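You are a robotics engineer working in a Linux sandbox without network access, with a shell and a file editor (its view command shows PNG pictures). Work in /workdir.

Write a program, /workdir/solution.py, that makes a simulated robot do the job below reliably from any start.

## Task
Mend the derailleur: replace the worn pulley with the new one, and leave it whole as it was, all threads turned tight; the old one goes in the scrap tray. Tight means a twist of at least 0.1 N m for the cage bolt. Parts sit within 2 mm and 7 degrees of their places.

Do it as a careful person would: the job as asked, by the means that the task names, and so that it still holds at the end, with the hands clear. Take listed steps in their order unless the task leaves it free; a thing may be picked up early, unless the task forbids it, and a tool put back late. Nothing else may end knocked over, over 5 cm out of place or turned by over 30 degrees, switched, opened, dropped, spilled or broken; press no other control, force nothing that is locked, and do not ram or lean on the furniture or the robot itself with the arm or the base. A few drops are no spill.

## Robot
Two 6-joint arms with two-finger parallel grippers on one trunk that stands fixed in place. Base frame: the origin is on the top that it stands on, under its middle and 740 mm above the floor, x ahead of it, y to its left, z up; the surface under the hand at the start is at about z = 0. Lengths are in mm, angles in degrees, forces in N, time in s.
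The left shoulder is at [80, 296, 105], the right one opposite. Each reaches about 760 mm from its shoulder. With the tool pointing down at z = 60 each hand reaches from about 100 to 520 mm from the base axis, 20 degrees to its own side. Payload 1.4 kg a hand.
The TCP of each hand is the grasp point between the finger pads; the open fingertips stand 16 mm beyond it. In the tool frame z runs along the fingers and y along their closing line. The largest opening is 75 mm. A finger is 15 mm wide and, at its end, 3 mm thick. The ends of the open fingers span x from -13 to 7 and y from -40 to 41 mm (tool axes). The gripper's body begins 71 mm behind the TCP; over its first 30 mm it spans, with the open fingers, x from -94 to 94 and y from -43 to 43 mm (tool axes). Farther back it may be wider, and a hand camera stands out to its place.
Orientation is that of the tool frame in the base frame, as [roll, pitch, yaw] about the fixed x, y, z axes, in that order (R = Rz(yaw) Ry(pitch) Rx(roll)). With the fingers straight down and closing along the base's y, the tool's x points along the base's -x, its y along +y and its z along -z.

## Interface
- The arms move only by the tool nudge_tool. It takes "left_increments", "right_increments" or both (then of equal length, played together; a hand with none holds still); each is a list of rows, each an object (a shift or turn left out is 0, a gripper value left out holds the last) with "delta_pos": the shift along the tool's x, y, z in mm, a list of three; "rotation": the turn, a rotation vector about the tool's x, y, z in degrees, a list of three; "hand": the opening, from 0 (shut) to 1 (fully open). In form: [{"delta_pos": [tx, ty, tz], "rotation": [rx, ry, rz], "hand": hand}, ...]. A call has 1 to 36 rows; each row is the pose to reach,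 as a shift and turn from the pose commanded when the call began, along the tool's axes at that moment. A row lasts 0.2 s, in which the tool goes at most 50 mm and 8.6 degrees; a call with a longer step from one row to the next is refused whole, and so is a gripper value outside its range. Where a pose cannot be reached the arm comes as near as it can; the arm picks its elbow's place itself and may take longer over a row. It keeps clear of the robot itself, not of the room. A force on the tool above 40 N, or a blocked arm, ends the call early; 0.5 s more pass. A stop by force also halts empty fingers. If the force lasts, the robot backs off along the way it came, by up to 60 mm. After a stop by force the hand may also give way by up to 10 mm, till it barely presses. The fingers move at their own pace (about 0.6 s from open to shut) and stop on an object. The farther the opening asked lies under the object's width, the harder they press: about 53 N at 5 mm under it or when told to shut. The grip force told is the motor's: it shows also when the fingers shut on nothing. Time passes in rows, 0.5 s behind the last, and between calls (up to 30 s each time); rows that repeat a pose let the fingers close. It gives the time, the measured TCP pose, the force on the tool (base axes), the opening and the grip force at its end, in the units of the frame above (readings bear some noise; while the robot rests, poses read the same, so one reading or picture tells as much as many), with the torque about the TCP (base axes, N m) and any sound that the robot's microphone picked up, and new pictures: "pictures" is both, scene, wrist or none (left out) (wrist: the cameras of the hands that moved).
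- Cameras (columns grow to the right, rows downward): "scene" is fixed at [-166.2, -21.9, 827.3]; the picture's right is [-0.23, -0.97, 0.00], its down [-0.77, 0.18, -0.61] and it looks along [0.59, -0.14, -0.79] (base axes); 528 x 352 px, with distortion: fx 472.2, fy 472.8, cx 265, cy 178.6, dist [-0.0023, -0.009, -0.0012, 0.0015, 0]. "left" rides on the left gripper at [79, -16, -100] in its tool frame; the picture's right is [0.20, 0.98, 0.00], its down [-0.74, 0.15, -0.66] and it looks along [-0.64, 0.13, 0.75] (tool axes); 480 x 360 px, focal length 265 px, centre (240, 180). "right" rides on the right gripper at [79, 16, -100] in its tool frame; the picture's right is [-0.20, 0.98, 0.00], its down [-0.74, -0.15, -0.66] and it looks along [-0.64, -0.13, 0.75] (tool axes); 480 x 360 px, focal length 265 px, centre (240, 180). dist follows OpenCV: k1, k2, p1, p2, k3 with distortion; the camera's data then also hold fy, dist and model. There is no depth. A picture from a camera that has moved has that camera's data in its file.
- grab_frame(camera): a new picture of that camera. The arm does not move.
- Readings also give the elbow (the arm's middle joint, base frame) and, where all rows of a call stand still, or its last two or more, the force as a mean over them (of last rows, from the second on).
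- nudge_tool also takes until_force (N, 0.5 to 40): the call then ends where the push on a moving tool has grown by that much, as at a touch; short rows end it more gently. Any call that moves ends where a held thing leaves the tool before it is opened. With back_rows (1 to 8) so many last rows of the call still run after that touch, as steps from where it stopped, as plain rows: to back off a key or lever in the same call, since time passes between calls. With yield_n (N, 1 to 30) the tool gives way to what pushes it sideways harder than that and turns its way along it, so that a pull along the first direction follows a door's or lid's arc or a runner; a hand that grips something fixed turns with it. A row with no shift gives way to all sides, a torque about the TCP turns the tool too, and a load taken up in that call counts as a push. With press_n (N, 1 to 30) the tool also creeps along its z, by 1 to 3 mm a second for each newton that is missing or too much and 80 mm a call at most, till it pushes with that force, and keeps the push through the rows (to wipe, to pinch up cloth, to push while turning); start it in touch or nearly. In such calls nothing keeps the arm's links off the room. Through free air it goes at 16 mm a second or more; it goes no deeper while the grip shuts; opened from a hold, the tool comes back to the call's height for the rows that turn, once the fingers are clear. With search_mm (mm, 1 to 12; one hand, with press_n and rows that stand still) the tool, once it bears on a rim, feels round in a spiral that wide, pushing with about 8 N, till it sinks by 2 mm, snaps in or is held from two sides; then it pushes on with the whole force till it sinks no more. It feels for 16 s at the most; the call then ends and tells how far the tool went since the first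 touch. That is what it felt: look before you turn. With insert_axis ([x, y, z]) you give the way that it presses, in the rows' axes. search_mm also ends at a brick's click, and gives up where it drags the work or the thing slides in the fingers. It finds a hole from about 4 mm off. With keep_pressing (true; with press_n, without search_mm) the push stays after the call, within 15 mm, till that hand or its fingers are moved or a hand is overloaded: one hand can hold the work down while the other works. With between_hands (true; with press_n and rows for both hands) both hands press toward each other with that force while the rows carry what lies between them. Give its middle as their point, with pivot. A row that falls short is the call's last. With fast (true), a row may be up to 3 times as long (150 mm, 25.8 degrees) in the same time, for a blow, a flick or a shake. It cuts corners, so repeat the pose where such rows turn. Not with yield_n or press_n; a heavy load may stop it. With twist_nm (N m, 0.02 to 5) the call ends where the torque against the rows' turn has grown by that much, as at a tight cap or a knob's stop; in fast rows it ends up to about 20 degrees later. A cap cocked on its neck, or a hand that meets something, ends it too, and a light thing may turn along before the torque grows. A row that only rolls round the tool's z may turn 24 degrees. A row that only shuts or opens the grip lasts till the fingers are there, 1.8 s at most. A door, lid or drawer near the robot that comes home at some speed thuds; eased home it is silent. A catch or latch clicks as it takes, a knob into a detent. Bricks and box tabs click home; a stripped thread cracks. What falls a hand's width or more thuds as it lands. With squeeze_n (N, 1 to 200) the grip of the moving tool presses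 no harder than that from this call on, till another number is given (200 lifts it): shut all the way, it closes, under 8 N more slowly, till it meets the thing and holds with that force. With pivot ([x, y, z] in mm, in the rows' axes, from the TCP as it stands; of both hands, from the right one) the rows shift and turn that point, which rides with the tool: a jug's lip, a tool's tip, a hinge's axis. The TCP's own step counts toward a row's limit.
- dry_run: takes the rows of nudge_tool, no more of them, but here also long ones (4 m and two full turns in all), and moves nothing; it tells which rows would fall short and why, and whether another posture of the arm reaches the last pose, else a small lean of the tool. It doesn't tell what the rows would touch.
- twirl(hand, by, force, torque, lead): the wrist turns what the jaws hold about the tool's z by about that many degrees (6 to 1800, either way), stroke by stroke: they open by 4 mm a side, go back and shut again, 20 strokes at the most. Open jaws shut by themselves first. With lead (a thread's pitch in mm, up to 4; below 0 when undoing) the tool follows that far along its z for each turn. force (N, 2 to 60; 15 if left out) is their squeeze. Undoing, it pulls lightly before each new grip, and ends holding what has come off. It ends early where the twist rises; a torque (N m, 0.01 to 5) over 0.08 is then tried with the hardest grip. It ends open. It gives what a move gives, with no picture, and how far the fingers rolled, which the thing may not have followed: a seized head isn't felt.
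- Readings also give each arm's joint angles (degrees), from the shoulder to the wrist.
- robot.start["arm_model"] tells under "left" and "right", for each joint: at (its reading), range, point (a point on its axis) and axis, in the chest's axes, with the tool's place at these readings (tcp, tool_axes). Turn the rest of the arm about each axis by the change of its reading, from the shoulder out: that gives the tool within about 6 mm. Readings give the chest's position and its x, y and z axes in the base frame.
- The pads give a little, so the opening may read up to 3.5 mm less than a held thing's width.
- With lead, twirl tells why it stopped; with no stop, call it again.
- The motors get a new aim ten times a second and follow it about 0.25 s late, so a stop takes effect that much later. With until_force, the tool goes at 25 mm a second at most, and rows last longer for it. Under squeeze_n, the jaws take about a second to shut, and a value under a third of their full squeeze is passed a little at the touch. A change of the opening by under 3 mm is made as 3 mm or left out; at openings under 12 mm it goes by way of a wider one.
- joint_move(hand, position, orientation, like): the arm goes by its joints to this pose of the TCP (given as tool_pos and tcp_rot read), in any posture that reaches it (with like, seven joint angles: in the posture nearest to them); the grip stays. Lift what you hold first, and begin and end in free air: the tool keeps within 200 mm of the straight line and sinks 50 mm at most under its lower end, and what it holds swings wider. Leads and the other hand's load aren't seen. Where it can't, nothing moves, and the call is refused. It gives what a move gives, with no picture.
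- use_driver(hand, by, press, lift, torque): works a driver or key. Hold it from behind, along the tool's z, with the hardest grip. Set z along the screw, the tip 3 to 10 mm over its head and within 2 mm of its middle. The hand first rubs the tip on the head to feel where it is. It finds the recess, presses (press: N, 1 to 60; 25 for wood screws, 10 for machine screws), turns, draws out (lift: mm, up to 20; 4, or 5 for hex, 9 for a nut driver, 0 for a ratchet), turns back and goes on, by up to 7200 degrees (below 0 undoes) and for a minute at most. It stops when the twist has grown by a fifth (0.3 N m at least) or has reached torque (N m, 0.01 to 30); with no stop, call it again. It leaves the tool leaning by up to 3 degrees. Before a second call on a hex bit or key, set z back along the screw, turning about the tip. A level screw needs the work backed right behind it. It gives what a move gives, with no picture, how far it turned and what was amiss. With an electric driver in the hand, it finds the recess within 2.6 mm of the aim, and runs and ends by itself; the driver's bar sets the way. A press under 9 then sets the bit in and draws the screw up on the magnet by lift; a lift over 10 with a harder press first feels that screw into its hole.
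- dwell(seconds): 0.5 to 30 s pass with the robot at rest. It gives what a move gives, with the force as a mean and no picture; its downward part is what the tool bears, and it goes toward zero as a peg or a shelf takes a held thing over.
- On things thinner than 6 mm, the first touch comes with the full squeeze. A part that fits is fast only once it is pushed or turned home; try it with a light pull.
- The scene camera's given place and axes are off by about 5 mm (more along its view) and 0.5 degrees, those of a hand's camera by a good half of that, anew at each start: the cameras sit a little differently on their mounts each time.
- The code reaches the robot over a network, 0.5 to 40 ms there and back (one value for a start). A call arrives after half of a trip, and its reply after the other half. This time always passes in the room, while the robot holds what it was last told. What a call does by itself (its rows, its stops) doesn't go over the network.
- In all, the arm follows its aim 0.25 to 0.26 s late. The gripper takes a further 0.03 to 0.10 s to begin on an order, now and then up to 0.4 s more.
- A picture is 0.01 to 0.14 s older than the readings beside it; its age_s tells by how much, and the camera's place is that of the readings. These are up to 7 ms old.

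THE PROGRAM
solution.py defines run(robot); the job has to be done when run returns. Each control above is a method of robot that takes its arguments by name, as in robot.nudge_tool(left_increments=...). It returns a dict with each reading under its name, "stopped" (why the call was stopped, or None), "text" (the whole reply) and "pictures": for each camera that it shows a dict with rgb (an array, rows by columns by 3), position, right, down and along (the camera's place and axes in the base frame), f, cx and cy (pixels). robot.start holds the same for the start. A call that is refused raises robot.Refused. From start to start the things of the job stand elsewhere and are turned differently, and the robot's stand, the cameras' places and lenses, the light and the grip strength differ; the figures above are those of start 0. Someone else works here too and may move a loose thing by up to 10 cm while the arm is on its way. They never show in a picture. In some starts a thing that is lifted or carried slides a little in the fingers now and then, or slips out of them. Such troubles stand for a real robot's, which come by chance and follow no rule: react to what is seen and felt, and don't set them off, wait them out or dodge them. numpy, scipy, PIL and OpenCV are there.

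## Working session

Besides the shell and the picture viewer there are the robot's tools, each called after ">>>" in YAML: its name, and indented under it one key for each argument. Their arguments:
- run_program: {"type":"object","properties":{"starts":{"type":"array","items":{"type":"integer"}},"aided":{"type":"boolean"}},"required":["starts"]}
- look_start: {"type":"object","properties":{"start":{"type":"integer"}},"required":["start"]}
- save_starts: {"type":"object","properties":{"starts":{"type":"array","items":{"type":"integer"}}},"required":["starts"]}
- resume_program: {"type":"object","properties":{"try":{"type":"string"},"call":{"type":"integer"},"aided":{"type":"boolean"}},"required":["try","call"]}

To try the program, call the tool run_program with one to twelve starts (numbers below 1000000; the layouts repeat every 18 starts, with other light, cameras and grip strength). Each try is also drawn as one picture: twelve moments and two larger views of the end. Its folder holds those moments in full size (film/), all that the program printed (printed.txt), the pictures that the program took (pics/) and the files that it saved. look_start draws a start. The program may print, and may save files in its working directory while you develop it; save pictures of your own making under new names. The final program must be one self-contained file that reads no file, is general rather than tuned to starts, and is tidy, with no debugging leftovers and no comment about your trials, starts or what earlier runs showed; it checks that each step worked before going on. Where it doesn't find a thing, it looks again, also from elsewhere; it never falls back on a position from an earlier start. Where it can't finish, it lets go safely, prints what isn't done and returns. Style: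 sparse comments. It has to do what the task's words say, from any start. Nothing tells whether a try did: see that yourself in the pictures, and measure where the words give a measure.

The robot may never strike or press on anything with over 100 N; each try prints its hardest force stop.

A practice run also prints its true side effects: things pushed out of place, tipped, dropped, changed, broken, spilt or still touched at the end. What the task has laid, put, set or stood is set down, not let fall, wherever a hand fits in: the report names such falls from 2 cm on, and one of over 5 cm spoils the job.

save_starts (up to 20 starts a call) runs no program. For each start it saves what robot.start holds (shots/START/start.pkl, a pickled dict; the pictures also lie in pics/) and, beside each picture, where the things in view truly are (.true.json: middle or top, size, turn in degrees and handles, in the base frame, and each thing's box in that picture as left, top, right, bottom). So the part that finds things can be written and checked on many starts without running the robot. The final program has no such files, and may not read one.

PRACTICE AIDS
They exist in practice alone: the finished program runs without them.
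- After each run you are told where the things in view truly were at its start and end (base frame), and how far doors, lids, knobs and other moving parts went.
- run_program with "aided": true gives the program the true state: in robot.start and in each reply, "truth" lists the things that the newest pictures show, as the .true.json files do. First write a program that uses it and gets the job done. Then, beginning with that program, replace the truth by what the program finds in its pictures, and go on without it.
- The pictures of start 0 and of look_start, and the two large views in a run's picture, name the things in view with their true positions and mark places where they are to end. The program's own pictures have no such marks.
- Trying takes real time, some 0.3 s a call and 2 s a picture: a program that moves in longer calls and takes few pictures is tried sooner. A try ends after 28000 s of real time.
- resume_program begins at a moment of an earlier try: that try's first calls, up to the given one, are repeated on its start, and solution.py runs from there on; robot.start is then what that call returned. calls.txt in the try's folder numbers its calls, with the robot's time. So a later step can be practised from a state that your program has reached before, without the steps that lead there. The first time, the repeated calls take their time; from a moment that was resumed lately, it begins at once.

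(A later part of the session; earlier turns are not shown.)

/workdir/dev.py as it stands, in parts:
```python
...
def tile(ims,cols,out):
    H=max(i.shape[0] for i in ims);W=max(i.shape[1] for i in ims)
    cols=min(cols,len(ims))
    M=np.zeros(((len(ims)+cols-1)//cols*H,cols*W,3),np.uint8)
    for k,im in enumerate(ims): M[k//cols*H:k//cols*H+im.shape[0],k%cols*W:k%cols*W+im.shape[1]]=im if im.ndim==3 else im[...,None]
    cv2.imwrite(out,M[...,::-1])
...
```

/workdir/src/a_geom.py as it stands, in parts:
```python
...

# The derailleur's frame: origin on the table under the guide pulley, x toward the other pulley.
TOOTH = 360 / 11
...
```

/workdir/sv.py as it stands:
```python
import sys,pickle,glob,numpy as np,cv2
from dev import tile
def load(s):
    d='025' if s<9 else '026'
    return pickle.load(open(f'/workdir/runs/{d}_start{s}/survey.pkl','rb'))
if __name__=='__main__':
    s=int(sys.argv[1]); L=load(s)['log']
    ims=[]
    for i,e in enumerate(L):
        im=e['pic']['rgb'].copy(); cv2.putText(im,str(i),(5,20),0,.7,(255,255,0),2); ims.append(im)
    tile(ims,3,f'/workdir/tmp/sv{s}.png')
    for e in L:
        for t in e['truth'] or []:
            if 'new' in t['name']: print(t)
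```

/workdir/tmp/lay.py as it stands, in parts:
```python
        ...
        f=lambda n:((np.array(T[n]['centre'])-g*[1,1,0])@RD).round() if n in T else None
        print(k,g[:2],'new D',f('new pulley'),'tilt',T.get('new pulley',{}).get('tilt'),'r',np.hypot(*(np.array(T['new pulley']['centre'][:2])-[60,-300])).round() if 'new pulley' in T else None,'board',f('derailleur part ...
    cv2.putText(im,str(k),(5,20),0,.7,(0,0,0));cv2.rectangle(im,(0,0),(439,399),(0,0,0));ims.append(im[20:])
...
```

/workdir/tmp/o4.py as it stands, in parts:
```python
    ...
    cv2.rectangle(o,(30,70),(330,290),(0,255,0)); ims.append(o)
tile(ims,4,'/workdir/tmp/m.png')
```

View /workdir/tmp/sv3.png

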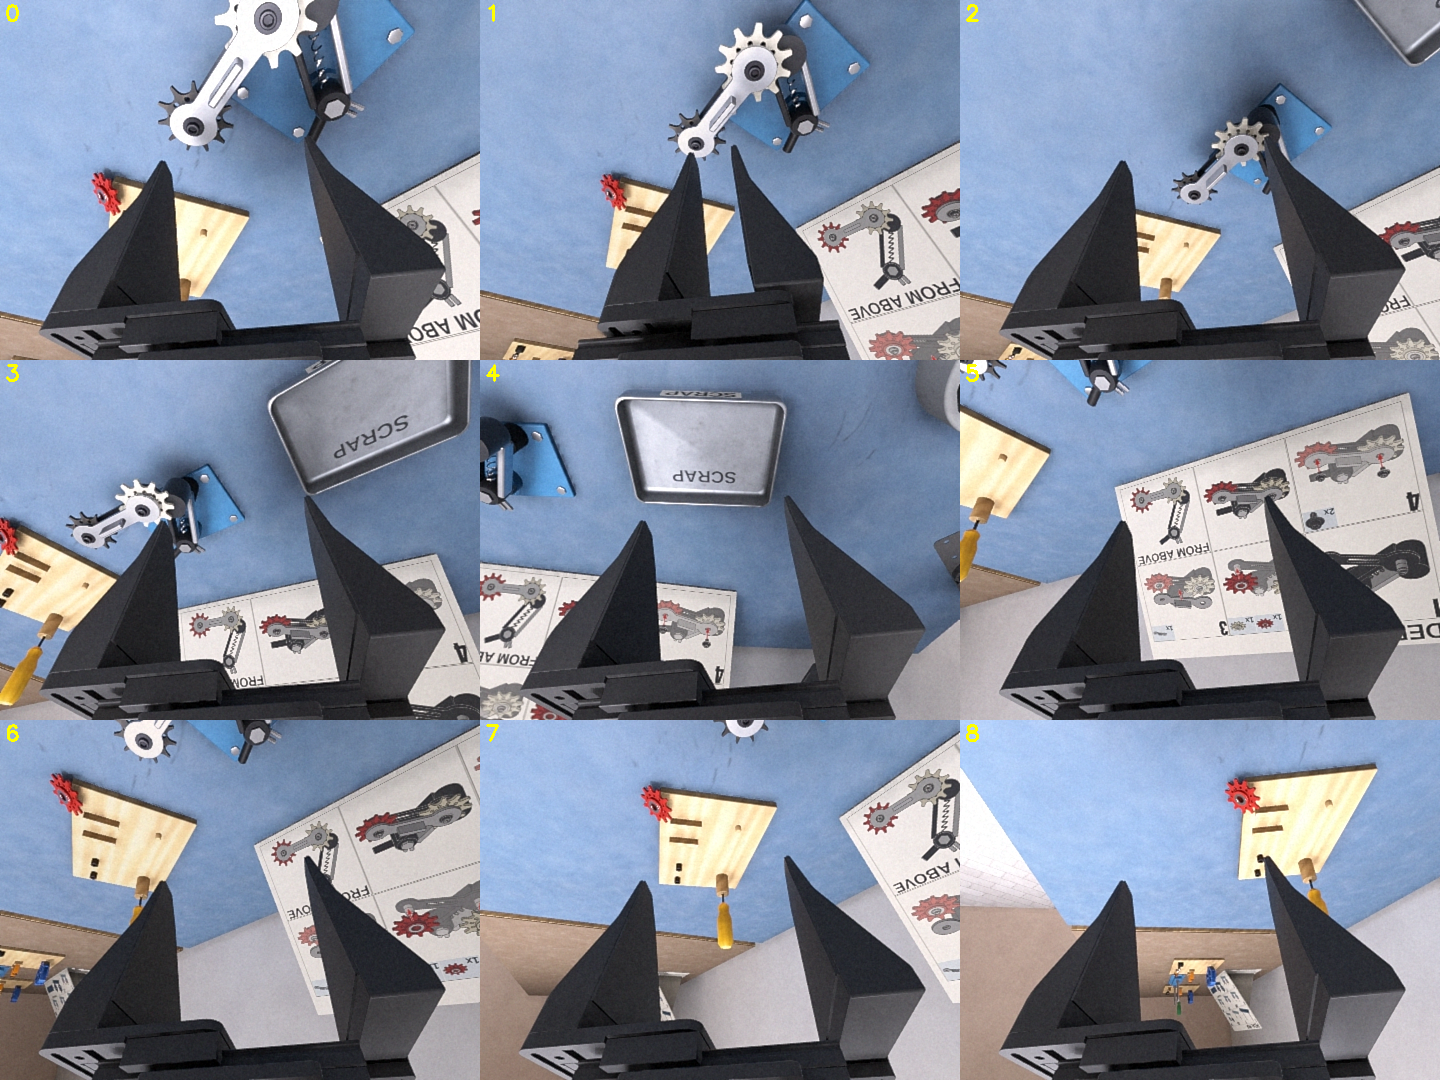

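View /workdir/tmp/sv4.png

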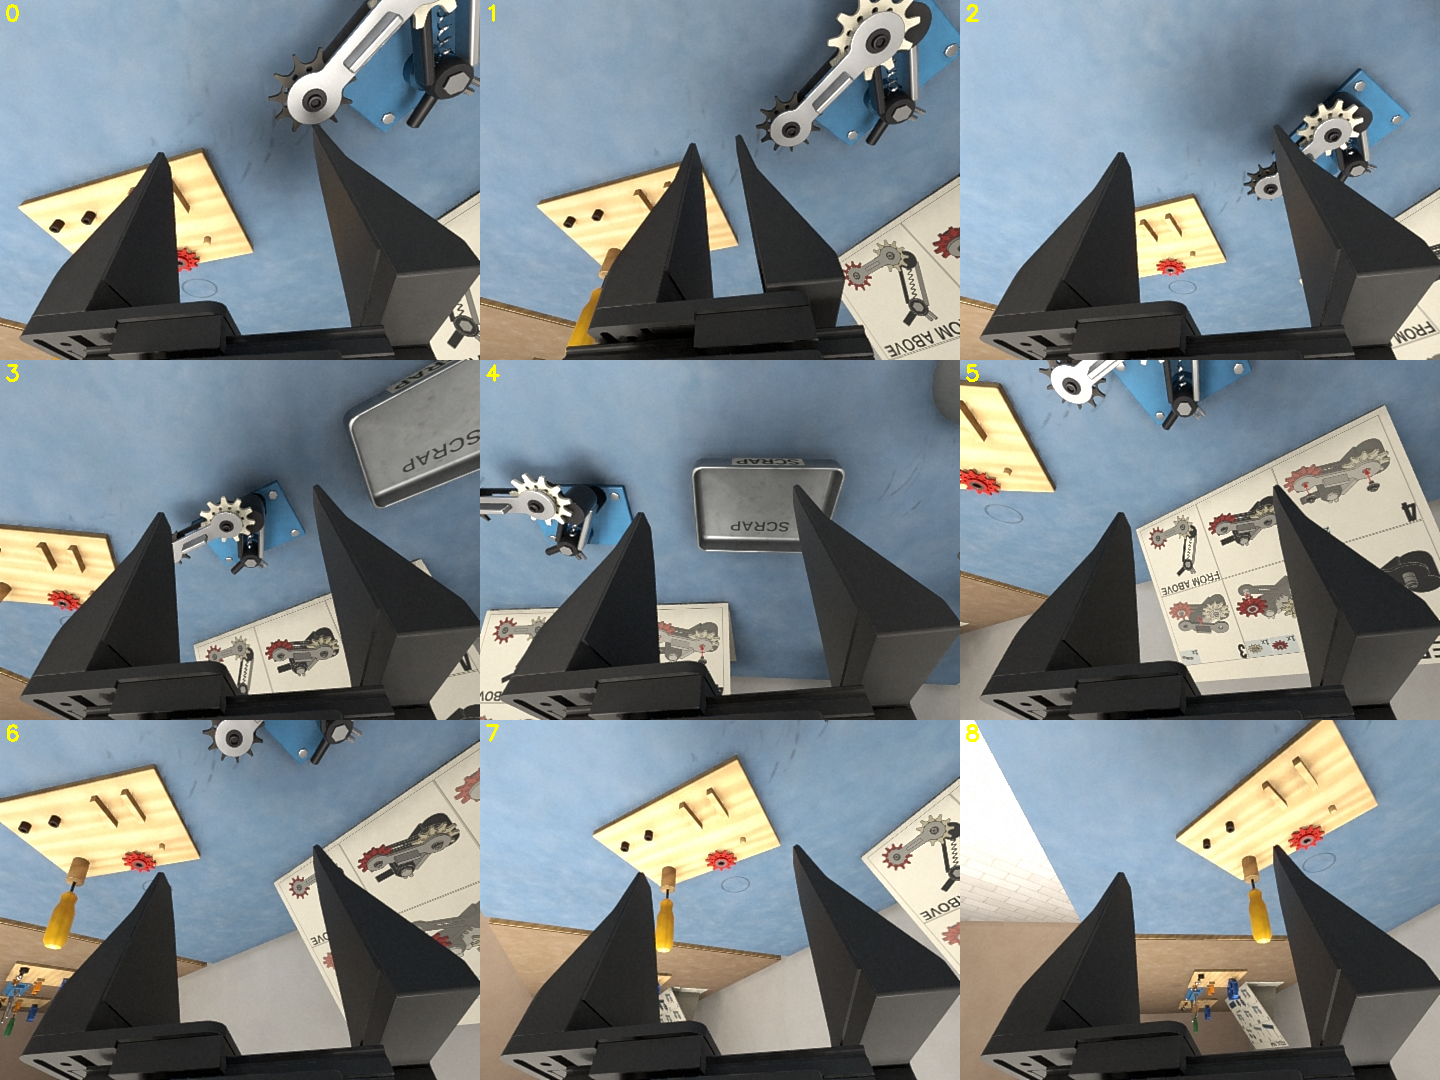

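```bash
cd /workdir; python3 - <<'EOF'
from sv import *
ims=[]
for s,idx in ((12,(2,6,7)),(16,(2,5,6)),(10,(1,3,7))):
    L=load(s)['log']
    for i in idx:
        im=L[i]['pic']['rgb'].copy(); cv2.putText(im,f'{s}/{i}',(5,20),0,.7,(255,255,0),2); ims.append(im)
tile(ims,3,'/workdir/tmp/m.png')
for s in range(18):
    L=load(s)['log']; T={}
    for e in L:
        for t in e['truth'] or []:
            if 'centre' in t: T[t['name']]=t
    g=np.array(T['guide pulley']['centre']); c=np.cos(np.pi/4)
    D=lambda p:(round(((p[0]-g[0])-(p[1]-g[1]))*c),round(((p[0]-g[0])+(p[1]-g[1]))*c))
    r=lambda p:(round(np.hypot(p[0]-60,p[1]+300)),round(np.degrees(np.arctan2(p[1]+300,p[0]-60))))
    n=T['new pulley'];b=T['derailleur parts board'];l=T['derailleur leaflet'];d=T.get('hex driver')
    print(s,'g',r(g),'new',D(n['centre']),r(n['centre']),n['centre'][2],n['tilt'],'| board',D(b['centre']),b['yaw']+45,'| drv',D(d['centre']),r(d['centre']),round(np.hypot(*(np.array(d['centre'])-n['centre'])[:2])),'| leaf',D(l['centre']),l['yaw']+45,l['size'])
EOF
```

```text
0 g (297, 19) new (98, 87) (422, 12) 5.0 0 | board (285, -5) 23.0 | drv (334, 59) (567, -10) 237 | leaf (117, 284) -10.0 [420.0, 193.0, 265.0]
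1 g (297, 19) new (69, -42) (301, 4) 5.0 0 | board (310, 5) -21.0 | drv (390, 17) (593, -16) 327 | leaf (-7, 327) 9.0 [420.0, 193.0, 265.0]
2 g (212, 7) new (141, 73) (362, -3) 13.0 27 | board (287, 71) 30.0 | drv (328, 140) (551, -11) 199 | leaf (78, 343) -3.0 [420.0, 193.0, 265.0]
3 g (282, 5) new (240, -27) (461, -21) 16.0 37 | board (312, 80) 15.0 | drv (369, 136) (653, -12) 207 | leaf (-33, 351) -7.0 [420.0, 193.0, 265.0]
4 g (297, 19) new (337, 35) (556, -12) 17.0 0 | board (320, -24) -36.0 | drv (400, -33) (579, -21) 93 | leaf (32, 337) 6.0 [420.0, 193.0, 265.0]
5 g (297, 19) new (121, 94) (440, 10) 5.0 0 | board (312, 60) 16.0 | drv (368, 118) (630, -7) 249 | leaf (-69, 310) 15.0 [420.0, 193.0, 265.0]
6 g (254, 14) new (69, -115) (225, -18) 5.0 0 | board (299, 111) 4.0 | drv (366, 156) (621, -8) 401 | leaf (71, 324) 1.0 [420.0, 193.0, 265.0]
7 g (297, 19) new (110, -33) (335, -1) 5.0 0 | board (330, 89) -13.0 | drv (407, 112) (658, -10) 331 | leaf (5, 333) 6.0 [420.0, 193.0, 265.0]
8 g (297, 19) new (47, -117) (232, -5) 5.0 0 | board (323, 22) 33.0 | drv (361, 93) (609, -9) 378 | leaf (-28, 292) -5.0 [420.0, 193.0, 265.0]
9 g (212, 7) new (183, 117) (422, -3) 5.0 0 | board (277, -81) -28.0 | drv (358, -78) (495, -35) 261 | leaf (-13, 359) -4.0 [420.0, 193.0, 265.0]
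10 g (212, 7) new (281, 49) (464, -17) 17.0 0 | board (275, 73) -2.0 | drv (346, 110) (550, -15) 89 | leaf (-89, 240) 1.0 [420.0, 193.0, 265.0]
11 g (323, 11) new (236, 146) (587, 0) 5.0 0 | board (317, -13) 24.0 | drv (365, 52) (632, -15) 159 | leaf (-42, 307) -6.0 [420.0, 193.0, 265.0]
12 g (297, 19) new (262, 170) (588, 3) 5.0 0 | board (304, 0) -20.0 | drv (383, 13) (585, -16) 199 | leaf (-8, 328) 1.0 [420.0, 193.0, 265.0]
13 g (282, 5) new (177, 127) (496, -1) 5.0 0 | board (314, -57) -16.0 | drv (392, -39) (599, -28) 272 | leaf (-1, 311) -3.0 [420.0, 193.0, 265.0]
14 g (297, 19) new (53, -117) (237, -6) 5.0 0 | board (234, -74) -1.0 | drv (304, -35) (492, -17) 264 | leaf (93, 342) 8.0 [420.0, 193.0, 265.0]
15 g (323, 11) new (244, 97) (560, -4) 17.0 0 | board (244, 112) 4.0 | drv (312, 158) (651, -4) 91 | leaf (-31, 346) -7.0 [420.0, 193.0, 265.0]
16 g (297, 19) new (129, 180) (516, 15) 5.0 0 | board (325, 52) 17.0 | drv (380, 111) (635, -8) 260 | leaf (92, 332) 1.0 [420.0, 193.0, 265.0]
17 g (254, 14) new (85, 61) (352, 7) 7.0 9 | board (327, 52) 24.0 | drv (374, 117) (605, -11) 295 | leaf (-40, 274) 2.0 [420.0, 193.0, 265.0]
```

View /workdir/tmp/m.png

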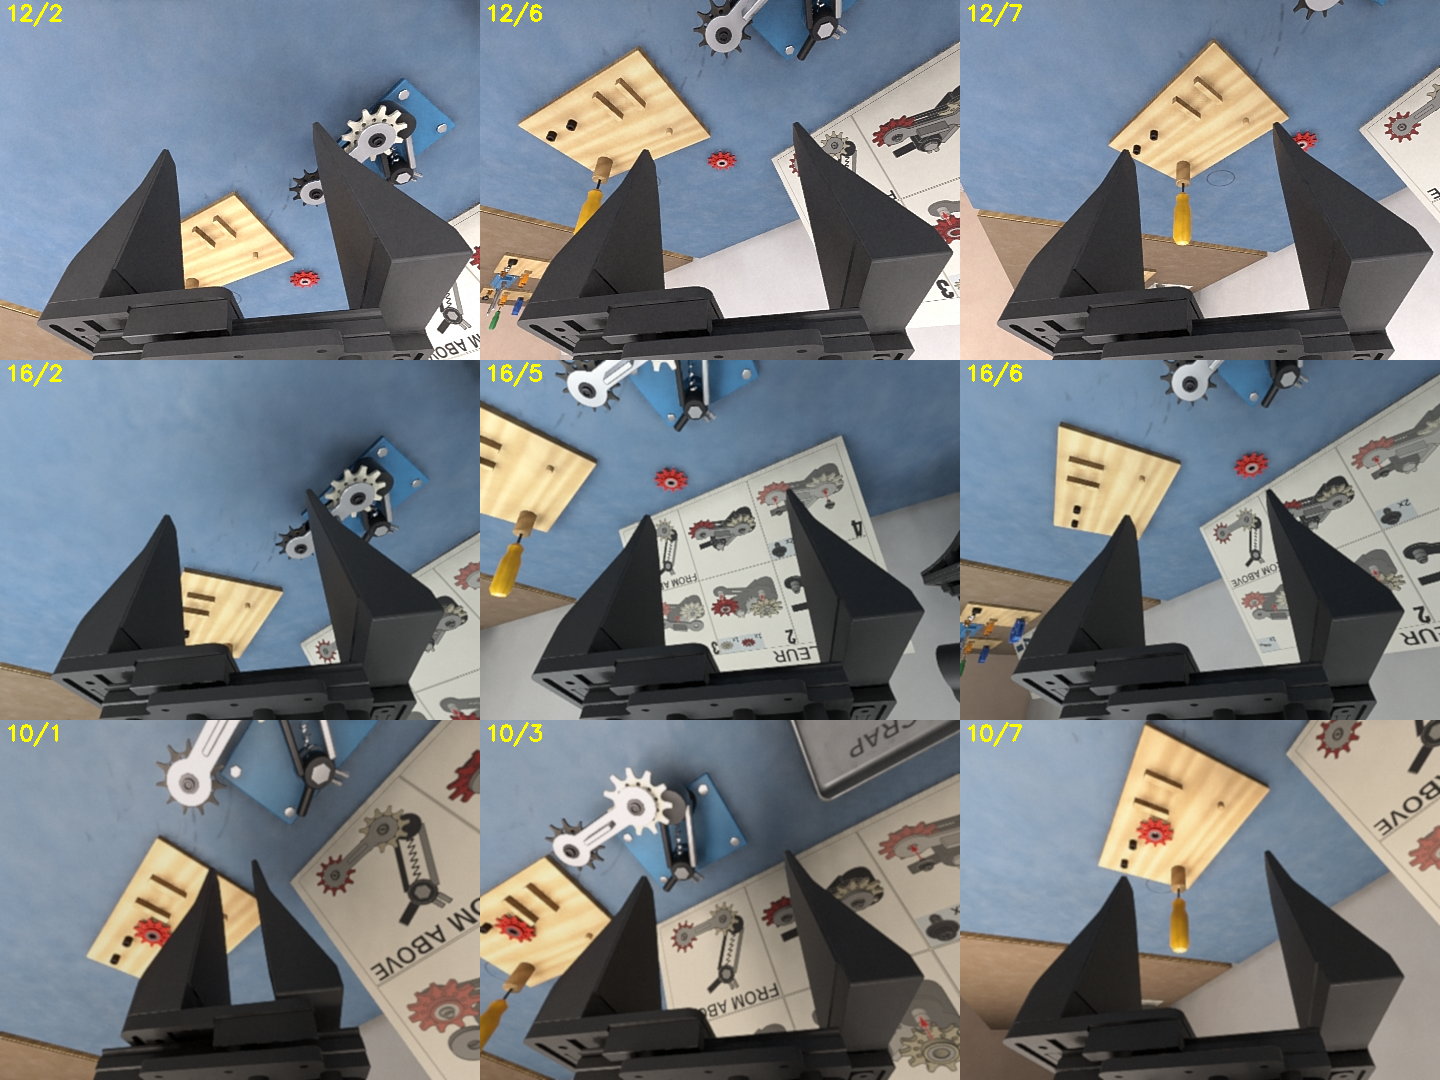

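```bash
cd /workdir; for n in 5 6 7 8 10 11 12 17; do echo "# x$n"; cat src/x$n.py; done
```

```text
# x5

def run(robot):
    X = Exp(robot, '/workdir/runs/006_start1/end.pkl'); a = X.arm
    X.present['bolt1'] = X.present['bolt0'] = False
    lo, hi = X.yaws(0); print(lo, hi)
    a.move(X.at(72, 0, 105, -55)); a.move(X.at(0, 0, 105, lo)); X.look(6)
    X.servo(X.at(0, 0, 84, lo), 1); h = X.bolt_height(0)
    turned = 0
    for k in range(13):
        g = X.at(0, 0, max(77.3, 75.5 + h), lo)
        a.move(g); a.settle(g, 0.7, 3); X.say('down')
        a.fingers(0, squeeze_n=30); X.say('grip')
        a.roll(hi - lo, 0.8 * (hi - lo) / 360, touching=True); X.say('rolled')
        a.fingers(21); a.shift([0, 0, 3]); X.say('open')
        a.roll(lo - hi); X.say('back')
        h = min(5, h + 0.8 * (hi - lo) / 360)
        if k % 4 == 0: X.look(); X.bolt_height(0); X.truth('bolt')
    a.move(X.at(0, 0, 105, lo)); a.move(X.at(36, 0, 105, 0), 20); X.look(); X.truth('bolt', 'plate')
    X.save('end.pkl')
# x6

def run(robot):
    X = Exp(robot, '/workdir/runs/009_start1/end.pkl'); a = X.arm
    X.present['bolt1'] = X.present['bolt0'] = False
    X.servo(X.at(36, 0, 92, 0), 1)
    g = X.at(36, 0, 78.5, 0); a.move(g, 14); a.settle(g); X.say('down')
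    a.fingers(0, squeeze_n=30); X.say('grip'); X.look(tag='grip')
    X.present['plate'] = False
    for dz in (4, 4, 4, 10):
        a.shift([0, 0, dz], pace=2, touching=True); X.say('lift'); X.truth('bolt', 'plate', 'worn', 'guide')
    X.look(tag='lifted')
    for x, y, z, yaw in ((36, -40, 100, 0), (110, -35, 95, 0), (120, 40, 90, 45), (72, 50, 95, 90), (0, 50, 100, 90), (100, -50, 90, -45)):
        a.move(X.at(x, y, z, yaw), pace=12); X.look(tag='posts'); X.truth('bolt', 'plate')
    X.save('held.pkl')
    a.move(X.at(-40, -75, 100, 0), pace=12); X.look(tag='over')
    a.move(X.at(-40, -75, 20, 0), pace=12); X.look(tag='low'); X.truth('bolt', 'plate')
    for z in (12, 8, 5, 2):
        a.move(X.at(-40, -75, z, 0), pace=1.5, touching=True); X.say('lower'); X.truth('bolt', 'plate')
    X.look(tag='table')
    a.fingers(14); X.say('open'); X.truth('bolt', 'plate')
    a.shift([0, 0, 30], pace=8); X.look(tag='left'); X.truth('bolt', 'plate')
    a.move(X.at(-40, -75, 110, 0)); a.move(X.at(72, 0, 110, 45)); X.look()
    X.save('end.pkl')
# x7

def run(robot):
    X = Exp(robot, '/workdir/runs/010_start1/end.pkl'); a = X.arm
    X.present['bolt1'] = X.present['bolt0'] = X.present['plate'] = False
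    a.fingers(75)
    for x, y, z, yaw in ((72, 0, 85, 45), (92, 20, 80, 45), (72, 0, 80, -45), (72, -10, 80, 100), (50, 0, 82, 150), (20, 0, 82, 0), (0, 30, 82, 90)):
        a.move(X.at(x, y, z + 10, yaw)); a.move(X.at(x, y, z, yaw)); X.look(tag='bare')
    a.move(X.at(72, 0, 90, 0), 36); X.servo(X.at(72, 0, 82, 0), 1)
    a.move(X.at(72, 0, 64, 0), pace=2, touching=True); X.say('touch'); X.look(tag='touch')
    z = X.where()[2]
    a.move(X.at(72, 0, z + 0.5, 0)); X.say('up')
    a.fingers(0, squeeze_n=30); X.say('grip'); X.look(tag='grip')
    X.present['worn'] = False
    for dz in (4, 4, 4, 4, 10):
        a.shift([0, 0, dz], pace=2, touching=True); X.say('lift'); X.truth('worn')
    X.look(tag='lifted')
    for x, y, z, yaw in ((72, -40, 95, 0), (125, 0, 85, 0), (110, 38, 85, 45), (72, 50, 85, 90), (110, -38, 85, -45)):
        a.move(X.at(x, y, z, yaw), pace=12); X.look(tag='post'); X.truth('worn')
    a.move(X.at(72, 0, 105, 0)); X.look()
    X.save('end.pkl')
# x8

def run(robot):
    import time
    X = Exp(robot, '/workdir/runs/011_start1/end.pkl'); a = X.arm
    X.present['bolt1'] = X.present['bolt0'] = X.present['plate'] = X.present['worn'] = False
    t = time.time()
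    a.move(X.at(-100, 0, 110, 90), pace=15); X.look(tag='tray')
    a.move(X.at(-204, 40, 110, 110), pace=15); X.look(tag='tray')
    a.move(X.at(-204, 40, 20, 110), pace=15); X.look(tag='tray')
    a.move(X.at(-204, 40, 7, 110), pace=2, touching=True); X.say('set'); X.truth('worn')
    a.fingers(36); a.shift([0, 0, 40]); X.look(tag='tray'); X.truth('worn')
    a.move(X.at(-204, 40, 130, 110)); X.look(tag='tray')
    a.move(X.at(-170, 90, 150, 80)); X.look(tag='tray')
    print(time.time() - t)
    for x, y, z, yaw in ((69, -42, 110, 45), (100, -60, 100, -45), (100, -20, 100, 45), (90, -42, 95, 0), (50, -42, 95, 150)):
        a.move(X.at(x, y, z, yaw)); X.look(tag='red')
    a.move(X.at(69, -42, 100, 0)); X.look(tag='red')
    X.save('above.pkl')
    for z in (60, 30, 15):
        a.move(X.at(68.6, -41.7, z, 0)); a.settle(X.at(68.6, -41.7, z, 0)); X.look(tag='red')
    a.move(X.at(68.6, -41.7, 3, 0), pace=2, touching=True); X.say('touch'); X.truth('new')
    a.shift([0, 0, 2.5], touching=True)
    a.fingers(0, squeeze_n=30); X.say('grip'); X.look(tag='grip'); X.truth('new')
    a.shift([0, 0, 20], pace=4, touching=True); X.look(tag='held'); X.truth('new')
    a.move(X.at(68.6, -41.7, 100, 0), pace=12); X.look(tag='held'); X.truth('new')
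    a.move(X.at(72, 0, 100, 45), pace=12); X.look(tag='held'); X.truth('new')
    X.save('end.pkl'); print(time.time() - t)
# x10

def run(robot):
    X = Exp(robot, '/workdir/runs/013_start1/end.pkl'); a = X.arm
    X.present['bolt1'] = X.present['bolt0'] = X.present['plate'] = X.present['worn'] = False
    held = Pose([0, 0, 7.2], down(0) @ spin(68))
    X.load = held(arc([0, 0, 6], 27, 16, RED, '').points)
    X.look(tag='held'); X.truth('new')
    P = X.part(NEW, a.pose @ held, ([1] * 3, [2] * 3), True); held = a.pose.inverse() @ P; print('held', held.p)
    yaw = heading((X.D.inverse() @ P).R[:, 0])
    goal = X.D @ Pose([72, 0, 62], spin(yaw)) @ held.inverse()
    for off in ((1.2, 0), (0, 1.2), (-1.5, 0), (0, -1.5), (2.5, 0), (-2, 2), (0, 0)):
        g = goal.shifted(X.D.R @ [*off, 0])
        X.servo(g.raised(17), 1); a.settle(g.raised(17), 0.4)
        a.move(g.raised(8), pace=1.5, touching=True)
        print('     off', off, 'pulley at', (X.D.inverse() @ a.pose @ held).p, a.force)
        for k in range(3):
            h = (a.pose.p - goal.p)[2]
            a.rub(g.raised(h), 2.5, 3)
            print('     rubbed', (X.D.inverse() @ a.pose @ held).p, a.force)
            if (a.pose.p - goal.p)[2] < 9: break
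        a.move(g.raised(-3), pace=1.5, touching=True)
        print('     pushed', (X.D.inverse() @ a.pose @ held).p, a.force); X.truth('new')
        if off == (0, 0): break
        a.move(g.raised(19), pace=2, touching=True); X.say('out')
    a.fingers(34); a.shift([0, 0, 20]); X.load = None; X.present['new'] = True
    X.look(tag='on'); X.part(NEW, X.D @ Pose([72, 0, 62], spin(yaw)), ([1] * 3, [2] * 3), False); X.truth('new')
    a.move(X.at(72, 0, 110, 60)); a.move(X.at(-41, -75, 110, 60)); X.look(tag='plate')
    a.move(X.at(-41, -75, 50, 60)); X.look(tag='plate')
    P = X.part(PLATE, X.D @ Pose([-41.5, -75, 3]), ([3] * 3, [1, 1, 3]), False)
    a.move(X.at(-41, -75, 30, 0), 14); X.look(tag='plate')
    P = X.part(PLATE, P, ([2] * 3, [1, 1, 2]), False); X.truth('plate', 'bolt')
    X.save('end.pkl')
# x11

def run(robot):
    X = Exp(robot, '/workdir/runs/014_start1/end.pkl'); a = X.arm
    X.present['bolt1'] = X.present['bolt0'] = X.present['plate'] = X.present['worn'] = False; X.present['new'] = True
    X.look(tag='plate'); P = X.part(PLATE, X.D @ Pose([-41.5, -75, 3]), ([2] * 3, [1, 1, 2]), False)
    g = Pose([*P.p[:2], 5], down(heading(P.R[:, 0])))
    a.move(g.raised(12)); a.settle(g.raised(12)); a.move(g, pace=4); a.settle(g, 0.4); X.say('down')
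    a.fingers(0, squeeze_n=40); X.say('grip'); X.truth('plate', 'bolt')
    held = a.pose.inverse() @ Pose([*P.p[:2], 3], spin(heading(P.R[:, 0])))
    a.shift([0, 0, 20], pace=2, touching=True); X.truth('plate', 'bolt')
    X.load = held(PLATE.points)
    a.move(X.at(-41, -75, 105, 0), pace=12); a.move(X.at(36, 0, 105, 0), pace=12)
    for off in ((0, 0), (1, 0), (0, 1), (-1, -1), (0, 0)):
        X.look(tag='held'); P = X.part(PLATE, a.pose @ held, ([1] * 3, [0.5, 1.5, 0.5]), False, 3); held = a.pose.inverse() @ P; print('held', held.p)
        goal = X.D @ PLATE_SEAT @ held.inverse()
        g = goal.shifted(X.D.R @ [*off, 0])
        X.servo(g.raised(11), 1); a.settle(g.raised(11), 0.4); X.truth('plate', 'bolt')
        a.move(g.raised(4.5), pace=1.5); a.settle(g.raised(4.5), 0.4)
        print('     off', off, 'plate at', (X.D.inverse() @ a.pose @ held).p, a.force); X.truth('plate', 'bolt')
        a.move(g.raised(-3), pace=1, touching=True)
        print('     down', (X.D.inverse() @ a.pose @ held).p, a.force); X.look(tag='down'); X.truth('plate', 'bolt')
        for k in range(3):
            h = (a.pose.p - goal.p)[2]
            if h < 1: break
            a.rub(goal.raised(h), 3, 2.5)
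            print('     rubbed', (X.D.inverse() @ a.pose @ held).p, a.force); X.truth('plate', 'bolt')
        a.fingers(14); X.truth('plate', 'bolt')
        X.load = None; X.present['plate'] = True
        a.shift([0, 0, 20]); a.move(X.at(36, 0, 100, 90)); X.look(tag='side'); X.bolt_height(0); X.bolt_height(1); X.truth('plate', 'bolt')
        X.save('on%d.pkl' % len(X.log))
        a.move(X.at(36, 0, 100, 0)); g = X.at(36, 0, 78, 0); X.servo(g.raised(12), 1); a.move(g); a.settle(g)
        a.fingers(0, squeeze_n=40); held = a.pose.inverse() @ X.D @ PLATE_SEAT
        a.shift([0, 0, 25], pace=2, touching=True); X.load = held(PLATE.points); X.present['plate'] = False
    X.save('end.pkl')
# x12

def run(robot):
    X = Exp(robot, '/workdir/runs/015_start1/on25.pkl'); a = X.arm
    X.present['bolt1'] = X.present['bolt0'] = X.present['worn'] = False; X.present['new'] = True
    for i, opts in ((0, dict(twist_nm=0.25)), (1, dict())):
        x = 72 * i
        lo, hi = X.yaws(x); print(lo, hi)
        a.move(X.at(x, 0, 105, 90), 21); a.move(X.at(x, 0, 105, hi)); X.look(6)
        X.servo(X.at(x, 0, 90, hi), 1); h = X.bolt_height(i)
        for k in range(16):
            g = X.at(x, 0, max(77.0, 75.5 + h), hi)
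            a.move(g); a.settle(g, 0.7, 3)
            a.fingers(0, squeeze_n=30 if h > 1.5 else 200); X.say('grip')
            if h > 1.2 or i == 0:
                a.roll(lo - hi, -0.8 * (hi - lo) / 360, touching=True, **opts); X.say('rolled')
                stop = a.reply['stopped']
            else:
                for j in range(7):
                    a.roll(-30, -0.07, touching=True); X.say('  part')
                stop = False
            yaw = X.where()[5]
            a.fingers(21); a.shift([0, 0, 3])
            a.roll((hi - yaw + 20) % 360 - 20)
            X.look(); h = X.bolt_height(i); X.truth('bolt')
            if stop: 
                X.stops = getattr(X, 'stops', 0) + 1
                if X.stops >= 3: X.stops = 0; break
        a.move(X.at(x, 0, 105, hi)); a.move(X.at(x, 0, 105, 90))
    X.save('end.pkl')
# x17

def run(robot):
    X = Exp(robot, '/workdir/runs/019_start1/begin.pkl'); a = X.arm
    X.present['bolt0'] = False
    def yaw():
        r = robot.grab_frame(camera='right')
        return [(t['yaw']) for t in r['truth'] if t['name'] == 'cage bolt' and abs(X.D.inverse()(t['centre'])[0]) < 5]
    def slow(angle, step, **o):
        start, n = a.pose, min(36, int(abs(angle) / step))
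        zero, aims = a.as_read(start).p, []
        for share in np.arange(1, n + 1) / n:
            turned = Pose(R=spin(-angle * share))
            aims.append((a.aim @ turned).shifted(a.as_read(start @ turned).p - zero))
        a.play(aims, touching=True, **o)
        print(angle, o, X.where().round(1), 'lag %.2f' % a.lag[5], a.reply['right_wrist_torque'], a.force, a.width, yaw(), a.reply['stopped'])
    def grip(y):
        a.fingers(21); a.shift([0, 0, 12]); a.move(X.at(0, 0, 84, y)); X.servo(X.at(0, 0, 84, y), 1)
        g = X.at(0, 0, 78, y); a.move(g); a.settle(g, 0.4, 5); a.move(g.raised(-9), pace=2, touching=True)
        a.fingers(0, squeeze_n=200); X.say('grip'); print(yaw())
    def head(y):
        a.fingers(16); a.shift([0, 0, 8]); a.move(X.at(0, 0, 86, y)); X.servo(X.at(0, 0, 84, y), 1)
        g = X.at(0, 0, 78.2, y); a.move(g); a.settle(g, 0.4, 5)
        a.fingers(0, squeeze_n=200); X.say('grip'); print(yaw())
    head(150)
    for k in range(6): slow(-4, 1)
    for k in range(70):
        slow(-7.2, 0.2)
        extra = [l for l in a.reply['text'].split('\n') if not l.strip().startswith(("left_", "right_", "chest", "time_s", "right joints", "stopped", "left joints"))]
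        if extra: print(extra)
        if k % 10 == 9:
            for j in range(4): slow(-3, 1)
        if a.width > 6.8 or a.width < 5 or X.where()[5] < -30 or k % 10 == 9: head(120 + (yaw()[0] + 45 + 30) % 60)
```

>>> save_starts:
  starts: [19,21,1000]

```text
shots/19: start.pkl, pics/000_scene.true.json, pics/000_right.true.json, pics/000_left.true.json
shots/21: start.pkl, pics/000_scene.true.json, pics/000_right.true.json, pics/000_left.true.json
shots/1000: start.pkl, pics/000_scene.true.json, pics/000_right.true.json, pics/000_left.true.json
```

```bash
cd /workdir; python3 - <<'EOF'
import pickle,json,glob
for s in (1,19,3,21,10,1000):
    T={}
    for f in glob.glob(f'shots/{s}/pics/*.true.json'):
        j=json.load(open(f))
        for t in (j if isinstance(j,list) else j.get('things',j)):
            if 'centre' in t: T[t['name']]=(t['centre'],t['yaw'])
    print(s,{k:T.get(k) for k in ('guide pulley','new pulley','derailleur parts board','derailleur leaflet')})
s=pickle.load(open('shots/1/start.pkl','rb'))
print({k:(v if k not in('rgb',) else 0) for k,v in s['pictures']['right'].items()})
print(s['arm_model']['right'])
EOF
```

```text
1 {'guide pulley': ([341.0, -203.0, 67.0], -45.0), 'new pulley': ([360.0, -281.0, 5.0], -11.0), 'derailleur parts board': ([564.0, -419.0, 26.0], -66.0), 'derailleur leaflet': ([567.0, 33.0, 133.0], -36.0)}
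19 {'guide pulley': ([341.0, -203.0, 67.0], -45.0), 'new pulley': ([360.0, -281.0, 5.0], -11.0), 'derailleur parts board': ([564.0, -419.0, 26.0], -66.0), 'derailleur leaflet': ([567.0, 33.0, 133.0], -36.0)}
3 {'guide pulley': ([341.0, -273.0, 67.0], -45.0), 'new pulley': ([492.0, -462.0, 16.0], -62.0), 'derailleur parts board': ([618.0, -437.0, 26.0], -30.0), 'derailleur leaflet': ([566.0, -1.0, 133.0], -52.0)}
21 {'guide pulley': ([341.0, -273.0, 67.0], -45.0), 'new pulley': ([492.0, -462.0, 16.0], -62.0), 'derailleur parts board': ([618.0, -437.0, 26.0], -30.0), 'derailleur leaflet': ([566.0, -1.0, 133.0], -52.0)}
10 {'guide pulley': ([270.0, -273.0, 67.0], -45.0), 'new pulley': ([503.0, -437.0, 17.0], -10.0), 'derailleur parts board': ([516.0, -416.0, 26.0], -47.0), 'derailleur leaflet': ([377.0, -40.0, 133.0], -44.0)}
1000 {'guide pulley': ([270.0, -273.0, 67.0], -45.0), 'new pulley': ([503.0, -437.0, 17.0], -10.0), 'derailleur parts board': ([516.0, -416.0, 26.0], -47.0), 'derailleur leaflet': ([377.0, -40.0, 133.0], -44.0)}
{'position': array([ 322.9, -282. ,  223.7]), 'right': array([ 0.2046,  0.9789, -0.0033]), 'down': array([ 0.7565, -0.156 ,  0.6351]), 'along': array([ 0.6213, -0.1325, -0.7724]), 'f': 265.2, 'cx': 240.0, 'cy': 180.0, 'age_s': 0.035, 'rgb': 0}
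{'at': [0.35, 26.3, 0.0, 73.31, 82.03, 89.87, 0.47], 'range': [[-148.0, 173.0], [-88.0, 118.0], [0.0, 0.0], [2.0, 175.0], [-88.0, 88.0], [2.0, 178.0], [-118.0, 118.0]], 'point': [[60.0, -300.0, -40.9], [80.0, -299.9, 0.0], [80.0, -299.9, 0.0], [197.0, -299.1, 236.7], [448.6, -297.6, 255.0], [485.9, -297.4, 179.9], [445.4, -297.6, 145.7]], 'axis': [[0.0, 0.0, 1.0], [-0.0061, 1.0, 0.0], [0.0, 0.0, 0.0], [-0.0061, 1.0, 0.0], [-0.0061, 1.0, 0.0], [-0.9996, -0.0061, 0.0286], [-0.0286, 0.0021, -0.9996]], 'slides': [False, False, False, False, False, False, False], 'tcp': [397.7, -297.2, 16.0], 'tool_axes': [[-0.9996, 0.0021, 0.0286], [0.0021, 1.0, 0.002], [-0.0286, 0.0021, -0.9996]]}
```

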